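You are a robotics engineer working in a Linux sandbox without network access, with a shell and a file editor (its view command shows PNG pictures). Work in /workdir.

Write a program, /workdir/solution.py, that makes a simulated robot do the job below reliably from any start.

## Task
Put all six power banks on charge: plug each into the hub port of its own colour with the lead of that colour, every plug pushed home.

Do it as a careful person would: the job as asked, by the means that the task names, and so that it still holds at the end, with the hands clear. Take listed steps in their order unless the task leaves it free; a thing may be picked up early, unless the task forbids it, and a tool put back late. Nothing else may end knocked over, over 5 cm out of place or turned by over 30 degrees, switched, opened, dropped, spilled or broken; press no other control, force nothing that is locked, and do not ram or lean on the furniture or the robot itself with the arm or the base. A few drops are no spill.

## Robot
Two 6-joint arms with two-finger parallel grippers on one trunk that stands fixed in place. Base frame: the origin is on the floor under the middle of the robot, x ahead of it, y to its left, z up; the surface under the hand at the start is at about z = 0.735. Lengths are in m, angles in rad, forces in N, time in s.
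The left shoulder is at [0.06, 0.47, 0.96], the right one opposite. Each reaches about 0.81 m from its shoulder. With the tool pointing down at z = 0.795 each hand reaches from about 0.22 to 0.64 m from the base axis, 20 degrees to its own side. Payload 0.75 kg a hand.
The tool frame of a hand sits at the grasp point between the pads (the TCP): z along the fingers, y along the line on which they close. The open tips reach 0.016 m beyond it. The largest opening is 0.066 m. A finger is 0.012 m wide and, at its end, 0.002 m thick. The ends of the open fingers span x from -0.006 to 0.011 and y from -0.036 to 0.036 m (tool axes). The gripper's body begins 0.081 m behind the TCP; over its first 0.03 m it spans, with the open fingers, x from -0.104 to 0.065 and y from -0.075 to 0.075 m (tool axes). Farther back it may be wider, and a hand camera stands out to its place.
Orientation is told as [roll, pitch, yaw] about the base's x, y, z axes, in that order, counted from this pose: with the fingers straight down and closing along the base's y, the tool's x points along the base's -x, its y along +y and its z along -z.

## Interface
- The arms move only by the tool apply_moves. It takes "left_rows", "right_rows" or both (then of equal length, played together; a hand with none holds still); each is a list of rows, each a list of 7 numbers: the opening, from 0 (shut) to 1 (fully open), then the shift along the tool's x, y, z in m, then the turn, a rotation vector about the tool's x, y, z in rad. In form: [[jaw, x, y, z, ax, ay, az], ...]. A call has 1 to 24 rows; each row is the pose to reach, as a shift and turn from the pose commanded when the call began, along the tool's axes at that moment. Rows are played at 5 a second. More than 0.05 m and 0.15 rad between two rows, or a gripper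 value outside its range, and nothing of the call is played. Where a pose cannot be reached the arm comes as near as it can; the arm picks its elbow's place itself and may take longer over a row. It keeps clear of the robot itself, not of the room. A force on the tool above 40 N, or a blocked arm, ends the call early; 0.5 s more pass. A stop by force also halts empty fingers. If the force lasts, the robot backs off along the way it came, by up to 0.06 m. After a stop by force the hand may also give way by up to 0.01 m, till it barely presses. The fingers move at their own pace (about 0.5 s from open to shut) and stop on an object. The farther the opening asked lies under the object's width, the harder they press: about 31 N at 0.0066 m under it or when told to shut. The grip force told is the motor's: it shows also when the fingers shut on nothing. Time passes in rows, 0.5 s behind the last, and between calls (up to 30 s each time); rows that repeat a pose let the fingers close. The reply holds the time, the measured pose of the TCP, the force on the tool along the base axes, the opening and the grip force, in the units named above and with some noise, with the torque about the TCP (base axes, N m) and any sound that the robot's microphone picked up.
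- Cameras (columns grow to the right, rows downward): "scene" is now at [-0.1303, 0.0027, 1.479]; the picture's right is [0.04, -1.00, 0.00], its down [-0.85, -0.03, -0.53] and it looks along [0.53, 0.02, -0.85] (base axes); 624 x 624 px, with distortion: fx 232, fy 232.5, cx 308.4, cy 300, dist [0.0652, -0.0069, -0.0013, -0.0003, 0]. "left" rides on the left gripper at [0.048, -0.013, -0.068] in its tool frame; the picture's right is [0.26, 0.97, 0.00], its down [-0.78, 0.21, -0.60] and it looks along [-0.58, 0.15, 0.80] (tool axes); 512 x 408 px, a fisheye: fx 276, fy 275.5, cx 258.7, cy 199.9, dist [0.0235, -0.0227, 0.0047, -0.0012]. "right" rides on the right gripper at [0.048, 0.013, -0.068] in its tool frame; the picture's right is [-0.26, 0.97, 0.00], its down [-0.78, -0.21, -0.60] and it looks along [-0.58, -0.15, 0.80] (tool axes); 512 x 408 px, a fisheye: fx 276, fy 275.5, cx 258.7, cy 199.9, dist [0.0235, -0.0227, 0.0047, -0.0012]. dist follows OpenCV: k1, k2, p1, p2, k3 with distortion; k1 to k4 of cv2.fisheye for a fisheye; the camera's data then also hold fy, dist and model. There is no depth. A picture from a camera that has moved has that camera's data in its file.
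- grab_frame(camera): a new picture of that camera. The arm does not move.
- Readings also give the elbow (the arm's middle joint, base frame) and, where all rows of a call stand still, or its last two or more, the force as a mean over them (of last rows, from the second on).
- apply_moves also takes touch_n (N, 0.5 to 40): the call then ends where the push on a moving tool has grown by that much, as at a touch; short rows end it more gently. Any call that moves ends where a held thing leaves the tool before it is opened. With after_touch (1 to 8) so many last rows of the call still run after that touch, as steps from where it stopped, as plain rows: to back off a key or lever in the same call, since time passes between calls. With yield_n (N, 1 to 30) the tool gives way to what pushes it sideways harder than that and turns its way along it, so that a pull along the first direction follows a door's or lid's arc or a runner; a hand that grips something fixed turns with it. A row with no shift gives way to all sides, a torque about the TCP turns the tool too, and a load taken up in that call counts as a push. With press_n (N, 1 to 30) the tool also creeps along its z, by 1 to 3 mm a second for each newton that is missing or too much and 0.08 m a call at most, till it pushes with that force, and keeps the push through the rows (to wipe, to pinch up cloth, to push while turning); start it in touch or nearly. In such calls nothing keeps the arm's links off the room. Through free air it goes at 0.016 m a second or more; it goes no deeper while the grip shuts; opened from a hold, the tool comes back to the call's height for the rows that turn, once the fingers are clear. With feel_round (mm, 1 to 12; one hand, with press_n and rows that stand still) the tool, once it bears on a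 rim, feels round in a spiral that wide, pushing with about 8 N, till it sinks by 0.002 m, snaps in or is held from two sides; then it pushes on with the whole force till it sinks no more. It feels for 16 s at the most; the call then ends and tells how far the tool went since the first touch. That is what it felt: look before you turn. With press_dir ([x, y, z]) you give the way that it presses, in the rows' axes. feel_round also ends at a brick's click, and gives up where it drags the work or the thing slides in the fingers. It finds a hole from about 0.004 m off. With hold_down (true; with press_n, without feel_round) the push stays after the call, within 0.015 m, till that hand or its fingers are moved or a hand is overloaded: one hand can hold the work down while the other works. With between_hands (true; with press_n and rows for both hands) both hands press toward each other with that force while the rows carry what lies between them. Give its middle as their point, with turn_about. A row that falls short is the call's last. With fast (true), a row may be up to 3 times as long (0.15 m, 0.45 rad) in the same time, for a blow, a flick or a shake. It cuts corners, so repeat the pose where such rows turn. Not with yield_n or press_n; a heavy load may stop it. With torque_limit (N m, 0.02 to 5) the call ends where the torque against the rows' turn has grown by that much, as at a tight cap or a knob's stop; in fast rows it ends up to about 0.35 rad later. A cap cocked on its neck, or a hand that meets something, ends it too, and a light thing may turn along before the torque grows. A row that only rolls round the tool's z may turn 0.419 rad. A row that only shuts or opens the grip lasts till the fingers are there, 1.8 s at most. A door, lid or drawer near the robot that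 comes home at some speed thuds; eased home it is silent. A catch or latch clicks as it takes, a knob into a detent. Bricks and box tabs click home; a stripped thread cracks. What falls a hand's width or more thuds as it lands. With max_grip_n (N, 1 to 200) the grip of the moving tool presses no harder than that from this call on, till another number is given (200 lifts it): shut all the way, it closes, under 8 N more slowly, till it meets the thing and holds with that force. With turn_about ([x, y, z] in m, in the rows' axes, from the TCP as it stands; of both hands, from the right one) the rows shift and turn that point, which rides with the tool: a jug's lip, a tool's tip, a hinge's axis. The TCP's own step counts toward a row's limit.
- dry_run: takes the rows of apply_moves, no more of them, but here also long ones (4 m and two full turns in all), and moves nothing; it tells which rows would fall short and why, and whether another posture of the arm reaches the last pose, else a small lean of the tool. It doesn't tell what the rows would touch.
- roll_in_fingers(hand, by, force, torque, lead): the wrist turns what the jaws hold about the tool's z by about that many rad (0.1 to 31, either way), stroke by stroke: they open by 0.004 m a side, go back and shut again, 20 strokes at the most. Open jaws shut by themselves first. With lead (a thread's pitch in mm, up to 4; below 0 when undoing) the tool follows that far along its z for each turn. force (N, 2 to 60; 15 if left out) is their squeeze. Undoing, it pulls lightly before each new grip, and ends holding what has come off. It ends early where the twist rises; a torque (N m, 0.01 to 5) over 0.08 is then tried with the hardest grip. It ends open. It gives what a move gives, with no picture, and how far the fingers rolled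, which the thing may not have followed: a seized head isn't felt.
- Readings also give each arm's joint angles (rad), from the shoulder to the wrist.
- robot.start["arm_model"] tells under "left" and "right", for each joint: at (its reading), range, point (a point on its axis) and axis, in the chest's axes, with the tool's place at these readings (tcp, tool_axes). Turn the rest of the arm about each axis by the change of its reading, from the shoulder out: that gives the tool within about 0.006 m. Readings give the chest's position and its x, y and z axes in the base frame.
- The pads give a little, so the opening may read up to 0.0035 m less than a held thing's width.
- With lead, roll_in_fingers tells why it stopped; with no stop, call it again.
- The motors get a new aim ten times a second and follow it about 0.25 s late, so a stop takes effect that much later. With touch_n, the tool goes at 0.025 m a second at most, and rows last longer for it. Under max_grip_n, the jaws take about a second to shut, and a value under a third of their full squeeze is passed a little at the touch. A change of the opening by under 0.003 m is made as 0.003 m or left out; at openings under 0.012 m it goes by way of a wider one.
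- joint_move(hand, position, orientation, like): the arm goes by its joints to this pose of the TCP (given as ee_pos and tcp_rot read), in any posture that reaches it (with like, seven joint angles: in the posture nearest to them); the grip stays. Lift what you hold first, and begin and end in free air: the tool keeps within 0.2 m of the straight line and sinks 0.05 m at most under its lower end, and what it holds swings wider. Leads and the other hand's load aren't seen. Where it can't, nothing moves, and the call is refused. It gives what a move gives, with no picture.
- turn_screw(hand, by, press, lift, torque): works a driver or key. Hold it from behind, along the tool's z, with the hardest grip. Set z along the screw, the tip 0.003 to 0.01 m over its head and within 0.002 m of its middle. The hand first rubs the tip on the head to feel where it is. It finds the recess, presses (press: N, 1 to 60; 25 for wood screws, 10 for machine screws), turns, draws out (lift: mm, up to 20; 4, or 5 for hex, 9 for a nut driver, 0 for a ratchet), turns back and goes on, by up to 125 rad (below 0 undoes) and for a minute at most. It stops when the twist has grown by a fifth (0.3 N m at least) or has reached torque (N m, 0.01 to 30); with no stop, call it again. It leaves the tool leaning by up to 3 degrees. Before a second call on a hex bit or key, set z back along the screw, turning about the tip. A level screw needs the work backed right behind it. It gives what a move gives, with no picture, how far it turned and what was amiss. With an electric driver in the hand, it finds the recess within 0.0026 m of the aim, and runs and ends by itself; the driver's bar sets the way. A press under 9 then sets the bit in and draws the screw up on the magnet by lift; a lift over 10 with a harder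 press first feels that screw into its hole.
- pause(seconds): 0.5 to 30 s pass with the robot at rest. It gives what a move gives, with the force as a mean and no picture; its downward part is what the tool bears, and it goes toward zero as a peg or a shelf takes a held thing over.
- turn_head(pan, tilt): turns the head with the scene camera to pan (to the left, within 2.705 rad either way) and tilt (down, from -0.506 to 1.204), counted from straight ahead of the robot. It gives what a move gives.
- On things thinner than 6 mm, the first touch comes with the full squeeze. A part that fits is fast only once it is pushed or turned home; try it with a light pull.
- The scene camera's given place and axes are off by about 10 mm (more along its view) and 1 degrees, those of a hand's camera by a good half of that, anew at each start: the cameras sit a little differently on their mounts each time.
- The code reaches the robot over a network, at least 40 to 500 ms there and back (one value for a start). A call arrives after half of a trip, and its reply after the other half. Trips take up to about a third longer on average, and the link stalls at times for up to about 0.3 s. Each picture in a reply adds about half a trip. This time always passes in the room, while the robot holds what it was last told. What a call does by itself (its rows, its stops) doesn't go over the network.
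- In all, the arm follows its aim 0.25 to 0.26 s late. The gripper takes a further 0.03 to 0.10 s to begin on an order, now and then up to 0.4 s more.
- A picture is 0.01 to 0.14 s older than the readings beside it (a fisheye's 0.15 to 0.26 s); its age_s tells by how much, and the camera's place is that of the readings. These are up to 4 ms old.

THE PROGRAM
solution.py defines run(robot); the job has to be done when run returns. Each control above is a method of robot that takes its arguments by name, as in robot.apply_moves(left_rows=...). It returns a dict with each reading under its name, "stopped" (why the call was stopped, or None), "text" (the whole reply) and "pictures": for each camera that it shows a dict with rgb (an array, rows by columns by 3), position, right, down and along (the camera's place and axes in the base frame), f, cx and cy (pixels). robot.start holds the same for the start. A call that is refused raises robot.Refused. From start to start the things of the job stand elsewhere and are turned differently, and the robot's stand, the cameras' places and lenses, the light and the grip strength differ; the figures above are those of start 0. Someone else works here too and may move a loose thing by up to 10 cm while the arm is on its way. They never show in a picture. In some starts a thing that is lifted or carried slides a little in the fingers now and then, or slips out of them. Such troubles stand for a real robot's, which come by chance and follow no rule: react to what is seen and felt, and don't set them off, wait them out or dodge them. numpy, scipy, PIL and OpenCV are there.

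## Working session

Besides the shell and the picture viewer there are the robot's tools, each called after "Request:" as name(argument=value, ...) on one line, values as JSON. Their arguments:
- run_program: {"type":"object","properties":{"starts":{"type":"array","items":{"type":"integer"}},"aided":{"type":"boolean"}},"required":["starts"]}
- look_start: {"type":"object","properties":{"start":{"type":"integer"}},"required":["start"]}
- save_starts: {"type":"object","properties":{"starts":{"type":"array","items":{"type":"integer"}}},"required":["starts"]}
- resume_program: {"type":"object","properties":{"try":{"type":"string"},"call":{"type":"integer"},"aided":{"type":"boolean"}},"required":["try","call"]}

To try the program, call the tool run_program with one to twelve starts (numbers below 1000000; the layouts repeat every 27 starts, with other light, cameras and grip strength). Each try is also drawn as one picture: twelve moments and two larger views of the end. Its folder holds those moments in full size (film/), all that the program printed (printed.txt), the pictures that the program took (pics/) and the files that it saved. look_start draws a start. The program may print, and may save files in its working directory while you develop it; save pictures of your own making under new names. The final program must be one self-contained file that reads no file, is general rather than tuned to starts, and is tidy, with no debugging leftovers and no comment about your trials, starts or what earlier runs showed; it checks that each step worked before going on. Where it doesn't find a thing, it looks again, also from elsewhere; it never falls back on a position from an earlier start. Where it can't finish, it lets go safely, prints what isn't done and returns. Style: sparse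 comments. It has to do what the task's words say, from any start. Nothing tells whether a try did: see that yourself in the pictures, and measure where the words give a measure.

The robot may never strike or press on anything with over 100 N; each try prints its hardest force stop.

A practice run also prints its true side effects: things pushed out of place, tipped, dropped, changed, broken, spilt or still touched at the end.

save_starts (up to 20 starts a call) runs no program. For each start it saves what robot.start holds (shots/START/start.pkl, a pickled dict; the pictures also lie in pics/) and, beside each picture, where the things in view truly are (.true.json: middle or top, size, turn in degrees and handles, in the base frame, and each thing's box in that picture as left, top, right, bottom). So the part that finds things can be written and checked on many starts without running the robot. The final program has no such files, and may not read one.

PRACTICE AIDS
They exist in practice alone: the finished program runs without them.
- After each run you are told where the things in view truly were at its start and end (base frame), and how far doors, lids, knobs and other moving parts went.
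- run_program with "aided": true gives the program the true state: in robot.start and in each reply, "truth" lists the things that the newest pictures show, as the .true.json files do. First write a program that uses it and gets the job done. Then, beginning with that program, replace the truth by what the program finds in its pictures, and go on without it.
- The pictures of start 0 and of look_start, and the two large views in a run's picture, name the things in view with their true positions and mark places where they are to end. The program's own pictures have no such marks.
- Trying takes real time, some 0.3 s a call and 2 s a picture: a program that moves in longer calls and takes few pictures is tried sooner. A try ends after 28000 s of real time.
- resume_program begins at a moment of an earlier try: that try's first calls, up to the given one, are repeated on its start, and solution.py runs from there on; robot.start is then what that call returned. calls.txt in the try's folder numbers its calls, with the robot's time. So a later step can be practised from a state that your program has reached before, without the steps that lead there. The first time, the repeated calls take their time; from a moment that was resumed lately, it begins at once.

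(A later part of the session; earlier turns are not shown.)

```bash
cd /workdir; cat src/d_arm.py src/e_room.py
```

```text
# ---------------------------------------------------------------- the arms

JOINTS = [0, 1, 3, 4, 5, 6]
FULL = 0.066
STIFFNESS = np.array([72, 240, 225, 58, 124, 10.0])


def between(A, B, t):
    return pose(A[:3, 3] + t * (B[:3, 3] - A[:3, 3]), A[:3, :3] @ rot(t * rotvec(A[:3, :3].T @ B[:3, :3])))


def steps(A, B, shift, turn):
    d = untwist(inv(A) @ B)
    n = int(max(1, np.ceil(norm(d[:3]) / shift), np.ceil(norm(d[3:]) / turn)))
    return [between(A, B, (k + 1) / n) for k in range(n)]


def gap(A, B):
    """The shift and the turn from one pose to another, along the base's axes."""
    return np.r_[B[:3, 3] - A[:3, 3], rotvec(B[:3, :3] @ A[:3, :3].T)]


def upright(p, yaw=0.0, tilt=0.0):
    """A tool pose with the fingers pointing down, leaning forward by `tilt`."""
    return pose(p, rot((0, 0, yaw)) @ rot((0, -tilt, 0)) @ DOWN)


def trace(poses, shift, turn):
    return [T for A, B in zip(poses, poses[1:]) for T in steps(A, B, shift, turn)]


class Snag(Exception):
    """A step did not work."""


class Turned(Snag):
    """A plug has swung round between the pads."""


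class Arm:
    """One arm.  Poses given to it are true ones; `skew` and `shift` tell how its readings differ from them."""

    def __init__(self, robot, hand):
        self.robot, self.hand, self.side = robot, hand, 1 if hand == "left" else -1
        start = robot.start
        model = start["arm_model"][hand]
        chest = pose(start["chest position"], np.array(start["chest axes"]).T)
        self.zero, self.range = np.array(model["at"])[JOINTS], np.array(model["range"])[JOINTS]
        self.points = put(chest, np.array(model["point"])[JOINTS])
        self.axes = np.array(model["axis"])[JOINTS] @ chest[:3, :3].T
        self.axes /= np.linalg.norm(self.axes, axis=1, keepdims=True)
        self.rest = chest @ pose(model["tcp"], Rotation.from_matrix(np.array(model["tool_axes"]).T).as_matrix())
        self.skew, self.shift, self.mount, self.jaw = np.eye(3), np.zeros(3), None, 1.0
        # By how much each joint trails its command when it last went down (row 0) or up (row 1).
        self.lags = np.array([[3, 26, 9, 0, 0, 0], [-4, 4, 0, 0, 0, 0]]) * 1e-3
        self.snaps, self.other = 0, None
        self.note(start)
        self.aim, self.lag, self.adrift = self.read, np.zeros(6), False

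    def reading(self, reply):
        return pose(reply[self.hand + "_ee_pos"], Rotation.from_euler("xyz", reply[self.hand + "_tcp_rot"]).as_matrix() @ DOWN)

    def note(self, reply):
        of = lambda name: reply[self.hand + "_" + name]
        self.read, self.width, self.grip = self.reading(reply), of("width"), of("grasp_force")
        self.snaps += "snap" in reply.get("text", "")
        self.force = np.array(reply.get(self.hand + "_mean force", of("ft_force")))
        q = np.array(of("joint angles"))[JOINTS]
        T, J = self.forward(q)
        weight = np.repeat([100.0, 3.0], 3)
        self.q = q + np.linalg.solve(J.T @ (weight[:, None] * J) + np.eye(6), J.T @ (weight * gap(T, self.read)))

    @property
    def tool(self):
        return pose(self.read[:3, 3] + self.shift, self.skew @ self.read[:3, :3])

    def as_read(self, T):
        return pose(T[:3, 3] - self.shift, self.skew.T @ T[:3, :3])

    def forward(self, q):
        """The tool's pose at these joint angles, and its Jacobian."""
        T, axes, points = np.eye(4), [], []
        for angle, point, axis in zip(q - self.zero, self.points, self.axes):
            axes.append(T[:3, :3] @ axis)
            points.append(put(T, point))
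            R = rot(axis * angle)
            T = T @ pose(point - R @ point, R)
        T = T @ self.rest
        return T, np.vstack([np.cross(axes, T[:3, 3] - np.array(points)).T, np.array(axes).T])

    def solve(self, goal, q):
        """Joint angles near q for a pose as read, and whether they reach it."""
        for _ in range(25):
            T, J = self.forward(q)
            miss = gap(T, goal)
            if norm(miss) < 2e-5:
                break
            step = np.linalg.solve(J.T @ J + 1e-5 * np.eye(6), J.T @ miss)
            q = np.clip(q + step / max(1, norm(step) / 0.4), *self.range.T)
        return q, norm(miss) < 1e-3

    def strain(self, poses):
        """How near each pose takes the arm to its limits: 0 at ease, 1 at a limit, at the robot's body or where the wrist would flip."""
        T, read = np.array(poses), np.array(poses)
        read[:, :3, :3], read[:, :3, 3] = self.skew.T @ T[:, :3, :3], T[:, :3, 3] - self.shift
        R, shoulder, elbow, wrist = read[:, :3, :3], *self.points[[1, 2, 4]]
        w = read[:, :3, 3] - norm(self.rest[:3, 3] - wrist) * R[:, :, 2] - shoulder
        a, b, d = norm(elbow - shoulder), norm(wrist - elbow), np.linalg.norm(w, axis=1)
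        rise = np.arcsin(w[:, 2] / d)
        upper = rise + np.arccos(np.clip((a * a + d * d - b * b) / (2 * a * d), -1, 1))
        fore = rise - np.arccos(np.clip((b * b + d * d - a * a) / (2 * b * d), -1, 1))
        F = Rotation.from_euler("ZY", np.c_[np.arctan2(w[:, 1], w[:, 0]), -fore]).as_matrix()
        M = F.transpose(0, 2, 1) @ R[:, :, ::-1] * (1, 1, -1)
        twisted, bent, rolled = np.arctan2(M[:, 1, 0], -M[:, 2, 0]), np.arccos(np.clip(M[:, 0, 0], -1, 1)), np.arctan2(M[:, 0, 1], M[:, 0, 2])
        limits = ((d, a + b - 0.07, a + b - 0.006), (d, 0.2, 0.12), (upper, 0.3, 0.17), (bent, 0.5, 0.15), (bent, 1.9, 2.15),
                  (abs(twisted), 1.3, 2.5), (abs(rolled), 2.6, 2.97), (np.minimum(body_gap(T), body_gap(read)), 0.02, 0.004))
        return np.max([np.maximum((value - easy) / (end - easy), 0) for value, easy, end in limits], 0)

    def rows(self, aims, jaw):
        return [[float(jaw), *map(float, untwist(inv(self.aim) @ T))] for T in aims]

    def play(self, aims, jaw=None, **how):
        """Plays commanded poses, held off the robot's body, where the robot would alter them without telling."""
        self.jaw = self.jaw if jaw is None else min(1.0, jaw / FULL)
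        for _ in range(2):
            aims = [moved(T, shift * EX) for T, shift in zip(aims, np.clip(0.0015 - body_gap(np.array(aims)), 0, 0.004))]
        aims = trace([self.aim] + aims, 0.048, 0.145)
        for k in range(0, len(aims), 24):
            part = aims[k:k + 24]
            self.reply = self.robot.apply_moves(**{self.hand + "_rows": self.rows(part, self.jaw)}, **how)
            self.note(self.reply)
            if self.reply["stopped"]:
                self.other.note(self.reply)
                self.other.halt()
            if self.reply["stopped"] or "out of reach" in self.reply["text"]:
                self.halt()
                log('   SHORT', txt(self))  #D
                raise Snag(f"the {self.hand} hand was stopped")
            self.aim = part[-1]
            self.lag = self.q - self.solve(self.aim, self.q)[0]

    def halt(self):
        """After a stop the robot's own aim is only roughly known, till the next move by the joints."""
        self.aim, self.lag, self.adrift = self.read, np.zeros(6), True

    def move(self, *goals, jaw=None, step=0.03, rest=1, **how):
        """Goes through the poses in straight lines, each joint's command leading by what its friction takes."""
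        path = trace([self.read] + [self.as_read(G) for G in goals], step, 3.5 * step)
        q, q0, lag, way, aims = self.q, self.q, self.lag, np.full(6, -1), []
        anchor = q
        for T in path:
            q = self.solve(T, q)[0]
            going = abs(q - anchor) > 6e-4
            way, anchor = np.where(going, q > anchor, way), np.where(going, q, anchor)
            lag = np.where(way < 0, lag, self.lags[way, range(6)])
            aims.append(self.forward(q - lag)[0])
        self.play(aims + aims[-1:] * rest, jaw, **how)
        for j in np.flatnonzero(way[:3] >= 0):
            change = 0.7 * np.clip(self.lag[j] - lag[j], -0.02, 0.02)
            self.lags[way[j], j] += change
            self.lags[1 - way[j], j] += change * ramp(norm(q - q0), 0.03, 0.3) * 0.5
        self.lags[0] = np.maximum(self.lags[0], self.lags[1])

    def settle(self, goal, within, blocked=1.0, **how):
        """Goes to a pose, a second time if need be; a hand that comes to rest on something takes its weight off again."""
        for _ in range(2):
            self.move(goal, **how)
            miss = norm(self.tool[:3, 3] - goal[:3, 3])
            if miss > blocked:
                raise Snag(f"something is in the way of the {self.hand} hand")
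            if self.force[2] > 11:
                return self.move(moved(self.tool, 0.0007 * EZ))
            if miss < within:
                return

    def sink(self, depth):
        """Goes on down in small steps till the fingertips bear on something, but only lightly."""
        for _ in range(round(depth / 0.0015) * (self.force[2] < 9)):
            height = self.read[2, 3]
            self.play([moved(self.aim, -0.0015 * EZ)] * 2)
            if self.force[2] > (6.5 if height - self.read[2, 3] < 0.0006 else 11):
                break
        for _ in range(4):
            if self.force[2] > 11.5:
                self.play([moved(self.aim, 0.0008 * EZ)] * 2)

    def lean(self, T, force, lag):
        """Commands a pose as read, with the soft joints wound up so that the fingertips push with this force."""
        q = self.solve(T, self.q)[0]
        wound = self.forward(q)[1].T @ np.r_[force, np.cross(T[:3, :3] @ (0.013 * EZ), force)] / STIFFNESS - lag
        aim = self.forward(q + wound / max(1, abs(wound).max() / 0.119))[0]
        self.play(steps(self.aim, aim, 0.004, 1) + [aim] * 2)

    def swing(self, goal):
        """Goes by the joints through free air, into the posture that the arm began in."""
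        T = self.as_read(goal)
        angles = Rotation.from_matrix(T[:3, :3] @ DOWN).as_euler("xyz")
        like = np.insert(self.solve(T, self.zero)[0], 2, 0.0)
        self.note(self.robot.joint_move(hand=self.hand, position=T[:3, 3].tolist(), orientation=angles.tolist(), like=like.tolist()))
        self.aim, self.adrift = T, False
        self.lag = self.q - self.solve(T, self.q)[0]

    def open_to(self, width, **how):
        self.play([self.aim] * 2, width, **how)

    def look(self, margin=2):
        reply = self.robot.grab_frame(camera=self.hand)
        self.snaps += "snap" in reply["text"]
        pic = Picture(reply["pictures"][self.hand])
        if self.mount is not None:
            pic.cam = self.tool @ self.mount
            pic.hidden = finger_shadow(pic, self.mount, self.width, margin)
        return pic


# ---------------------------------------------------------------- room for the hand

HUB = (((0, -0.186, -0.02), (0.161, 0.186, 0.057)), ((0.04, -0.18, 0.05), (0.161, 0.18, 0.092)))
PLATFORM = ((-1, -1, 0.6), (0.171, 1, 0.83))
BALLS = np.array([(x, side * y, z, radius) for side in (1, -1) for x, y, z, radius in (
    (0.005, 0.034, 0.01, 0.009), (0.001, 0.034, -0.02, 0.022), (0.009, 0.045, -0.051, 0.024), (0.004, 0.06, -0.086, 0.022),
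    (0.053, 0.012, -0.082, 0.013), (-0.085, 0, -0.1, 0.03), (0, 0, -0.14, 0.04))])
Room = namedtuple("Room", "station plugs edge")


def lattice(lo, hi, spacing):
    return np.stack(np.meshgrid(*(np.linspace(a, b, int((b - a) / spacing) + 2) for a, b in zip(lo, hi))), -1).reshape(-1, 3)


def hand_points(width):
    """Points on the fingers, and points on the rest of the hand, in the tool's axes."""
    fingers = [finger_corner(width, side, which, z) for side in (1, -1) for which in ("front", "back", "front out", "back out")
               for z in np.linspace(TIP, -0.03, 6)]
    roots = lattice((-0.025, -width / 2 - 0.028, -0.06), (0.024, width / 2 + 0.028, -0.035), 0.02)
    bar = lattice((-0.04, -0.075, -0.15), (0.04, 0.075, -0.081), 0.03)
    spine = lattice((-0.104, -0.035, -0.17), (0.07, 0.035, -0.081), 0.035)
    camera = lattice((0.035, -0.035, -0.08), (0.07, 0.035, -0.06), 0.025)
    return np.array(fingers), np.vstack([roots, bar, spine, camera])


def box_gap(P, lo, hi):
    return np.linalg.norm(np.maximum(np.maximum(lo - P, P - hi), 0), axis=-1) + np.minimum(np.maximum(lo - P, P - hi).max(-1), 0)


def body_gap(poses):
    """For each tool pose, the distance of the fully open hand from the robot's platform and the feet of its arms."""
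    P = put_all(poses, BALLS[:, :3])
    foot = np.hypot(P[..., 0] - 0.06, abs(P[..., 1]) - 0.47) - np.interp(P[..., 2], (0.855, 0.96), (0.115, 0.065))
    return (np.minimum(box_gap(P, *PLATFORM), foot) - BALLS[:, 3]).min(1)


def plug_box(key):
    """The room that a plug in its port takes, down to what lies under it."""
    (x, y, z), (length, width, height) = port(key)[:3, 3], BODY[key[1]]
    return (x - length - BOOT[0] - 0.008, y - width / 2, z - 0.04), (x, y + width / 2, z + height / 2)


def clearance(poses, width, room):
    """For each tool pose, the hand's distance from the hub and its plugs, and but for the fingers from the table."""
    fingers, rest = (put_all(np.array(poses), P) for P in hand_points(width))
    points = np.concatenate([fingers, rest], 1)
    local = put(inv(room.station), points)
    gaps = [box_gap(local, *box).min(1) for box in HUB + tuple(map(plug_box, room.plugs))]
    return np.min(gaps + [rest[..., 2].min(1) - TABLE], 0)
```

```bash
cd /workdir; cat src/f_plan.py
```

```text
# ---------------------------------------------------------------- choosing grips and ways

CARRY = 0.08
STAND_OFF = 0.02
TILTS = (0.45, 0.55, 0.35, 0.65, 0.25, 0.12, 0.0)
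SPARE = 0.012
MIDDLE_PORTS = 0.05
HAIRPIN = 0.15
CORD_JAW = 0.024
PLUG_POINTS = np.outer([0.01, -0.015, -0.04], EX)
LAYING = ((0.15, 0.26), (0.15, 0.16), (0.085, 0.13), (0.06, 0.11), (0.035, 0.085), (0.008, 0.045), (0, 0.015))
Plan = namedtuple("Plan", "cost arm tilt turned goal docks way", defaults=[None])


def grip_pose(X, kind, tilt, turned=False, back=0.7):
    """The tool's pose for taking a plug, the fingertips just clear of what it lies on; a roll is met halfway."""
    at = flat(*put(X, -back * BODY[kind][0] * EX), heading(X)) @ twist((0, 0, 0, np.arcsin(righted(X)[2, 1]) / 2, 0, 0))
    return at @ upright((0.005 * np.sin(tilt) - 0.003) * EZ, np.pi * turned, tilt) @ pose(-TIP * EZ)


def hover(grip):
    return moved(grip, 0.018 * EZ) @ pose(-0.032 * EZ)


def usual_hold(kind, tilt, turned=False):
    return inv(grip_pose(pose(), kind, tilt, turned))


def effort(arm, poses, width, room):
    """The cost of working at each pose; infinite where the arm or the hand has too little room."""
    cost = arm.strain(poses) ** 2
    near = np.flatnonzero(cost < 0.72)
    gaps = np.zeros(len(cost))
    if len(near):
        gaps[near] = clearance(np.array(poses)[near], width, room)
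    return np.where(gaps > 0.005, cost + ramp(gaps, 0.012, 0.005) * 0.5, np.inf)


def passable(arm, poses, width, room, margin):
    path = trace([poses[0], *poses], 0.015, 0.06)
    strain, gaps = arm.strain(path), clearance(path, width, room)
    return strain.max() < max(1, strain[0] + 0.05) and gaps.min() > min(margin, gaps[0] - 0.002, gaps[-1] - 0.002)


def eased(arm, T, height):
    """The pose with its fingertips at least so high, drawn toward the shoulder or pushed from it where that is needed."""
    T = moved(T, max(0, TABLE + height + TIP - T[2, 3]) * EZ)
    inward = np.r_[arm.points[1][:2] - T[:2, 3], 0]
    options = [moved(T, t * inward / norm(inward)) for t in (0, 0.015, 0.03, 0.06, -0.03, -0.06)]
    return options[np.maximum(arm.strain(options), 0.6).argmin()]


def at_ease(arm, T):
    away = T[:2, 3] - arm.points[1][:2]
    return eased(arm, upright(T[:3, 3], np.arctan2(away[1], away[0]), 0), 0.15)


def free_way(arm, goal, width, room):
    """A way for the empty hand that stays above the leads."""
    here = arm.tool
    up, over = eased(arm, here, 0.13), eased(arm, goal, 0.13)
    ways = [[up, over, goal], [up, at_ease(arm, up), over, goal], [up, at_ease(arm, over), over, goal],
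            [up, at_ease(arm, up), at_ease(arm, over), over, goal]]
    if norm(gap(here, goal)[:2]) < 0.03:
        ways.insert(0, [goal])
    return next((way for way in ways if passable(arm, [here] + way, width, room, 0.012)), None)


def carry_way(arm, key, hold, start, end, room):
    """Tool poses that draw a lead low and sideways along the front of the hub, so that its other end stays on the table."""
    a, b, width = inv(room.station) @ start, inv(room.station) @ end, BODY[key[1]][1]
    slide = [X @ inv(hold) for X in (start, moved(start, 0.012 * EZ), moved(end, 0.012 * EZ), end)]
    if b[2, 3] < 0.02 and norm(gap(a, b)[:3]) < 0.075 and passable(arm, slide, width, room, 0.008):
        return slide[1:]
    spots = [a[:2, 3]]
    if a[0, 3] > -0.035 and abs(a[1, 3]) > 0.18:
        spots.append(np.array([-0.045, np.sign(a[1, 3]) * 0.24]))
    sidelong = key[1] == WIDE and 0.02 < b[2, 3] and 0.02 < b[1, 3] - a[1, 3] < 0.2 and all(other[0] <= key[0] for other in room.plugs)
    spots.append(np.array([min(b[0, 3], -0.045), b[1, 3] - min(0.04, b[1, 3] - a[1, 3]) * sidelong]))
    lengths = np.cumsum([0] + [norm(q - p) + 1e-6 for p, q in zip(spots, spots[1:])])
    marks = np.unique(np.r_[min(0.04, lengths[-1] / 3), lengths[1:], max(lengths[-1] - 0.07, lengths[-1] * 2 / 3)])
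    points = np.c_[np.interp(marks, lengths, [p[0] for p in spots]), np.interp(marks, lengths, [p[1] for p in spots])]
    share = marks / lengths[-1]
    even = heading(a) + (heading(b) - heading(a)) * share
    ahead = np.sign(b[1, 3] - a[1, 3]) * np.minimum(1, 3 * np.minimum(share, 1 - share) + 0.5 * (share < 1) * (share > 0.5))
    for veer in (1.0, 0.5, 0) if mate(key) not in room.plugs and abs(b[1, 3] - a[1, 3]) > 0.15 else (0,):
        for dip in (0, 0.2, 0.4):
            plugs = [room.station @ flat(x, y, max(CARRY - 0.04 * sidelong, b[2, 3]), yaw + veer * turn) @ pose(R=rot((0, dip * (t < 1) * np.sign(-hold[0, 0]), 0)))
                     for (x, y), yaw, turn, t in zip(points, even, ahead, share)]
            way = [X @ inv(hold) for X in [moved(start, 0.02 * EZ)] + plugs + [end]]
            if passable(arm, [start @ inv(hold)] + way, width, room, 0.008):
                return way
    return None


def towed(spot, poses, kind):
    """About where a lead's other plug comes to lie when this one is carried through the poses."""
    for X in trace(poses, 0.02, 0.2):
        lead = put(X, -(BODY[kind][0] + 0.05) * EX)[:2]
        spot = lead + (spot - lead) * min(1, 0.19 / norm(spot - lead))
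    return spot


def stand_off(key, station):
    return station @ port(key) @ pose(-(BLADE[key[1]][0] + STAND_OFF) * EX)


def dock_effort(arm, key, hold, room):
    """An arm that works at the far end of the hub leaves the other no room to hold the hub down."""
    poses = [stand_off(key, room.station) @ inv(hold), room.station @ port(key) @ inv(hold)]
    strain = arm.strain(poses)
    if strain[1] > 0.85 or np.isinf(effort(arm, poses[:1], BODY[key[1]][1], room)[0]):
        return np.inf
    return strain.max() ** 2 + (arm.side * port(key)[1, 3] < -MIDDLE_PORTS)


def grips(arms, key, X, room, turned=False):
    poses = [grip_pose(X, key[1], tilt, turned) for tilt in TILTS]
    for arm in arms:
        costs = effort(arm, poses, girth(X, key[1]) + SPARE, room) + np.where(arm.strain([hover(T) for T in poses]) < 0.95, 0, np.inf)
        yield from ((cost, arm, tilt) for cost, tilt in zip(costs, TILTS) if np.isfinite(cost))


def with_way(plans, key, X, room):
    """The cheapest of the plans for which there is a way to carry the plug."""
    for plan in sorted((plan for plan in plans if np.isfinite(plan.cost)), key=lambda plan: plan.cost):
        way = carry_way(plan.arm, key, usual_hold(key[1], plan.tilt, plan.turned), righted(X), plan.goal, room)
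        if way:
            return plan._replace(way=way)
    return None


def plan_direct(arms, key, X, room):
    """One grip from the table to the port."""
    docking = lambda arm, tilt: 2 * dock_effort(arm, key, usual_hold(key[1], tilt), room) + 6 * (tilt - 0.45) ** 2
    return with_way([Plan(cost + docking(arm, tilt), arm, tilt, False, stand_off(key, room.station), True)
                     for cost, arm, tilt in grips(arms, key, X, room)], key, X, room)


def onward(arms, key, spots, room):
    """For each pose of a plug on the table, the cost of taking it from there to its port."""
    cost = np.full(len(spots), np.inf)
    for arm, tilt in product(arms, TILTS):
        hold = usual_hold(key[1], tilt)
        docking = 2 * dock_effort(arm, key, hold, room) + 6 * (tilt - 0.45) ** 2
        if np.isfinite(docking):
            cost = np.minimum(cost, docking + 1.5 * effort(arm, spots @ inv(hold), BODY[key[1]][1] + SPARE, room))
    return cost


def plan_relay(arms, key, X, room, taken, roll):
    """A move to a free place on the table from which one grip reaches the port; the plug is put down with this roll."""
    kind, width = key[1], BODY[key[1]][1] + SPARE
    grid = np.array([(x, y, yaw) for x in np.arange(-0.14, -0.035, 0.02) for y in np.arange(-0.34, 0.35, 0.02) for yaw in np.linspace(-1.5, 1.5, 7)])
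    spots = np.array([room.station @ flat(x, y, BODY[kind][2] / 2, yaw) for x, y, yaw in grid])
    along = put_all(spots, PLUG_POINTS)
    free = np.linalg.norm(along[:, :, None, :2] - taken[None, None, :, :2], axis=-1).min((1, 2))
    cost = 3 * ramp(free, 0.045, 0.015) + 0.15 * grid[:, 2] ** 2 + 3 * np.linalg.norm(spots[:, :2, 3] - X[:2, 3], axis=1)
    cost += 2 * ramp(along[:, :, 0].min(1), room.edge + 0.05, room.edge + 0.015)
    ok = along[:, :, 0].min(1) > room.edge + 0.012
    if mate(key) in room.plugs:
        ok &= np.linalg.norm(along[:, 2] - put(room.station @ port(mate(key)), -0.06 * EX), axis=1) < 0.2
    spots, cost = spots[ok], cost[ok] + onward(arms, key, spots[ok], room)
    ok = np.isfinite(cost)
    spots, cost, options = spots[ok] @ twist((0, 0, 0.01 * abs(roll), roll, 0, 0)), cost[ok], []
    for turned in (False, True) if len(spots) else ():
        for first, arm, tilt in grips(arms, key, X, room, turned):
            total = cost + first + turned + (tilt - 0.35) ** 2 + effort(arm, spots @ inv(usual_hold(kind, tilt, turned)), width, room)
            options += [Plan(total[k], arm, tilt, turned, spots[k], False) for k in np.argsort(total)[:4]]
    return with_way(options, key, X, room)


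def berth(colour):
    """Where a lead's plugs should lie before they are plugged in: clear of the loop that the lead before it makes."""
    return np.array([-0.05, PORT_Y[colour] - 0.09])


def lane(colour):
    """The room in front of the hub that a lead needs while it is plugged in."""
    return (-0.21, berth(colour)[1] - 0.04, 0), (0, PORT_Y[colour] + 0.01, 0)


def places(arms, colour, room, taken):
    """The best free places for a lead, as poses of the point between its plugs, each with a cost."""
    grid = np.array(list(product(np.arange(-0.095, 0.25, 0.015), berth(colour)[1] + np.arange(-0.72, 0.72, 0.015), np.linspace(-0.9, 1.2, 8))))
    spots = room.station @ twists(np.c_[grid[:, :2], np.zeros((len(grid), 3)), grid[:, 2]])
    points = put_all(spots, np.array([(x, y, 0) for x in np.linspace(0.01, -HAIRPIN, 7) for y in (-0.028, 0.028)]))
    free = KDTree(taken[:, :2]).query(points[..., :2])[0]
    from_hub = box_gap(put(inv(room.station), points), *HUB[0]).min(1)
    depth = points[:, :6, 0].min(1) - room.edge
    cost = 10 * np.linalg.norm(grid[:, :2] - berth(colour), axis=1) + grid[:, 2] ** 2 + 3 * ramp(free[:, :6].min(1), 0.04, 0.01)
    cost += ramp(free.min(1), 0.03, 0) + ramp(from_hub, 0.04, 0.01) + 2 * ramp(depth, 0.05, 0.02)
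    ok = (free[:, :6].min(1) > 0.012) & (from_hub > np.where(grid[:, 0] < -0.03, 0.018, 0.05)) & (depth > 0.02)
    ok &= (abs(points[..., 1] - room.station[1, 3]).max(1) < 0.5) & (points[..., 0].min(1) > PLATFORM[1][0] - 0.013)
    # A lead that is left short of its berth has to lie where the right hand can take it on.
    short, bends = grid[:, 1] > berth(colour)[1] + 0.04, points[:, -2:].mean(1)
    cost += short * 3 * (ramp(np.linalg.norm((bends - arms[1].points[1])[:, :2], axis=1), 0.55, 0.68) + ramp(bends[:, 0], 0.27, 0.23))
    best = np.concatenate([np.flatnonzero(among)[np.argsort(cost[among])[:count]] for among, count in ((ok & ~short, 400), (ok & short, 120))])
    spots, cost = spots[best], cost[best]
    for kind, y in ((WIDE, 0.028), (NARROW, -0.028)) if len(best) else ():
        cost += 0.6 * np.minimum(onward(arms, (colour, kind), spots @ pose((0, y, BODY[kind][2] / 2)), room), 1.5)
    return spots, cost


def cord_grip(line, i, turn, tilt, lean):
    """The tool's pose for taking a cord at a point of its line, leaning along the cord by `tilt` and across it by `lean`."""
    along = line[i - 2] - line[i + 2]
    tips = flat(*line[i, :2], max(line[i, 2] - 0.01, TABLE - 0.002), np.arctan2(along[1], along[0]))
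    return tips @ pose(R=rot(lean * EX)) @ upright((0, 0, 0), turn, tilt) @ pose(-TIP * EZ)


def way_out(line, room):
    """The pull along the table that frees a cord, if it runs under a corner of the hub."""
    under = box_gap(put(inv(room.station), line) * (1, 1, 0), *HUB[0]) < 0.006
    outward = np.sign(((line - put(room.station, np.mean(HUB[0], 0))) * across(line)).sum(1))
    pull = (across(line) * outward[:, None])[under].sum(0)
    return 0.06 * pull / (norm(pull) + 1e-9) + 0.01 * under.any() * EZ


def ferry_ways(arm, turn, line, i, spots, costs, room):
    """Ways to ferry a lead with this grip, each with its cost and its spot; the hand may lean otherwise at the end."""
    ahead = across(line)[i] * np.sign(across(line)[i] @ (line.mean(0) - line[i]))
    bend = flat(*line[i, :2], TABLE, np.arctan2(ahead[1], ahead[0]))
    leans = np.array(list(product((0, 0.3, -0.3, 0.55, -0.55, 0.8, 1.0), (0, 0.25, -0.25, 0.45, -0.45))))
    grips = np.array([cord_grip(line, i, turn, *lean) for lean in leans])
    pull = way_out(line, room)
    first = effort(arm, grips, CORD_JAW, room) + np.maximum(arm.strain(pose(pull + LAYING[0][1] * EZ) @ grips), 0.5) ** 4
    first = np.where(leans[:, 0] < 0.6, first + leans ** 2 @ (1.5, 6), np.inf)
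    for lean, H in zip(leans, inv(bend) @ grips) if np.isfinite(first).any() else ():
        joined = first + ((leans - lean) ** 2).sum(1)
        G, poses = grips[joined.argmin()], np.array([spots @ pose((x - HAIRPIN, 0, z)) @ H for x, z in LAYING])
        strains = np.array([arm.strain(stage) for stage in poses])
        for early in range(4):
            end = len(LAYING) - early
            total = costs + joined.min() + strains[:end].max(0) ** 2 + 0.3 * lean @ lean + 0.1 * early ** 2
            ok = np.flatnonzero(strains[:end].max(0) < 0.88)
            ok = ok[np.argsort(total[ok])[:40]]
            for k in ok[clearance(poses[end - 1, ok], 0.014, room) > 0.01][:2] if len(ok) else ():
                yield total[k], [G, moved(G, pull), moved(G, pull + LAYING[0][1] * EZ), *poses[:end, k]], spots[k]


def plan_ferry(arms, line, crowd, spots, costs, room):
    """Lifts a lead by the middle of its cord till it hangs, and lays it out with its plugs at one of the spots.

    crowd: a cost for each point of the line.  Gives the arm, the point's number, the tool's poses and the spot.
    """
    holds = sorted((crowd[i] + 0.06 * (i - middle(line)) ** 2, i) for i in range(middle(line) - 2, middle(line) + 3) if line[i, 0] > room.edge - 0.04)
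    for own, i in holds if len(spots) else ():
        options = [(cost, arm, way, spot) for arm, turn in product(arms, (0, np.pi)) if own < 0.9
                   for cost, way, spot in ferry_ways(arm, turn, line, i, spots, costs, room)]
        for cost, arm, way, spot in sorted(options, key=lambda option: option[0]):
            if passable(arm, way, 0.004, room, 0.008):
                log('  ferry cost %.2f' % (own + cost), arm.hand, i - middle(line), len(way), show(inv(room.station) @ spot), 'lean %.2f' % way[0][2, 1])  #D
                return arm, i, way, spot
    return None


def plan_draw(arms, key, X, other, bend, room, taken):
    """A short pull on a plug that brings the middle of its cord into the open, away from the robot and the table's edge."""
    kind, along = key[1], put(X, -BODY[key[1]][0] * EX) - bend
    along = along * (1, 1, 0) / norm(along[:2])
    pulls = np.array([d * rot(a * EZ) @ along for d in (0.03, 0.045, 0.06) for a in np.linspace(-0.9, 0.9, 7)])
    spots, bends = np.array([moved(X, pull) for pull in pulls]), bend + 0.7 * np.outer(pulls @ along, along)
    body, tree = put_all(spots, PLUG_POINTS), KDTree(taken[:, :2])
    free = KDTree(np.r_[taken[:, :2], put(other, PLUG_POINTS)[:, :2]]).query(body[..., :2])[0].min(1)
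    cost = 3 * ramp(free, 0.035, 0.015) + 2 * ramp(tree.query(bends[:, :2])[0], 0.025, 0.005) + 10 * (X - other)[:3, 3] @ along
    cost += 30 * np.maximum(max(room.edge, PLATFORM[1][0] + 0.08) - bends[:, 0], 0) + ((pulls - np.outer(pulls @ along, along)) ** 2).sum(1) * 300
    cost[(free < 0.012) | (body[..., 0].min(1) < room.edge + 0.02) | (box_gap(put(inv(room.station), body), *HUB[0]).min(1) < 0.012)] = np.inf
    options = []
    for first, arm, tilt in grips(arms, key, X, room):
        total = cost + first + (tilt - 0.35) ** 2 + effort(arm, spots @ inv(usual_hold(kind, tilt)), BODY[kind][1] + SPARE, room)
        options.append(Plan(total.min(), arm, tilt, False, spots[total.argmin()], False))
    return with_way(options, key, X, room)


def plan_brace(arm, key, station):
    """The bank to press on, as near to the hub's middle as the other hand at the port allows, and the pose for it."""
    spots = [(bank, station @ upright((x, BANK_Y[bank], BANK_TOP), -arm.side * turn, tilt) @ pose(-TIP * EZ))
             for bank in np.argsort(abs(BANK_Y)) if (BANK_Y[bank] - port(key)[1, 3]) * arm.side > 0.16
             for x in (0.09, 0.07) for turn in (0.5, 0.8) for tilt in (0.45, 0.6)]
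    costs = [max(arm.strain([T, moved(T, 0.04 * EZ)]).max(), 0.5) + 0.003 * k for k, (_, T) in enumerate(spots)]
    return spots[np.argmin(costs)] if spots and min(costs) < 0.95 else None


def plan_tug(arms, key, line, room, taken, crowd):
    """Where to take a cord, and where to draw it so that the plug at the line's start comes to lie in the open.

    crowd: a cost for each point of the line.  Gives the arm, the point's number and the tool's poses.
    """
    options, boxes = [], [HUB[0]] + [plug_box(other) for other in room.plugs]
    pulls = np.array([(d * np.cos(a), d * np.sin(a), 0) for d in (0.04, 0.07, 0.1) for a in np.arange(24) * 15 * DEG])
    for i in range(3, min(len(line) - 2, 30)):
        along, rod = line[i - 2] - line[i + 2], line[i] - line[0]
        if abs(along[2]) > 0.6 * norm(along) or line[i, 2] < TABLE or np.isinf(crowd[i]):
            continue
        ends = line[i] + pulls
        trail = (line[0] - ends) * (1, 1, 0)
        trail /= np.linalg.norm(trail, axis=1, keepdims=True) + 1e-9
        plug = (ends + (norm(rod) + 0.015) * trail) * (1, 1, 0) + CORD_Z * EZ
        gaps = np.min([box_gap(put(inv(room.station), plug), *box) for box in boxes], 0)
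        free = np.linalg.norm(plug[:, None, :2] - taken[None, :, :2], axis=-1).min(1)
        cost = 3 * ramp(gaps, 0.06, 0) + ramp(free, 0.04, 0.01) + 3 * ramp(plug[:, 0], room.edge + 0.05, room.edge)
        cost += 0.5 * (1 - trail @ room.station[:3, 0]) + 6 * i * LINK + crowd[i]
        ok = pulls @ rod > 0.2 * np.linalg.norm(pulls, axis=1) * norm(rod)
        if mate(key) in room.plugs:
            ok &= np.linalg.norm(ends - boot_end(room.station @ port(mate(key)), 1 - key[1]), axis=1) < CORD - i * LINK - 0.025
        for k in np.flatnonzero(ok)[np.argsort(cost[ok])[:4]]:
            for arm in arms:
                for turn, tilt, lean in product((0, np.pi), (0.3, 0, 0.55), (0, 0.35, -0.35)):
                    G = cord_grip(line, i, turn, tilt, lean)
                    way = [G, moved(G, 0.006 * EZ), moved(G, 0.7 * pulls[k] + 0.006 * EZ), moved(G, pulls[k] + (CORD_Z + 0.012 - put(G, TIP * EZ)[2]) * EZ)]
                    strain = arm.strain(way).max()
                    if strain < 0.85:
                        options.append((cost[k] + strain ** 2 + abs(lean), arm, i, way))
    for _, arm, i, way in sorted(options, key=lambda option: option[0]):
        if clearance(way[:1], 0.02, room)[0] > 0.006 and clearance(way[-1:], 0.016, room)[0] > 0.015 and passable(arm, way, 0.004, room, 0.008):
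            return arm, i, way
    return None
```

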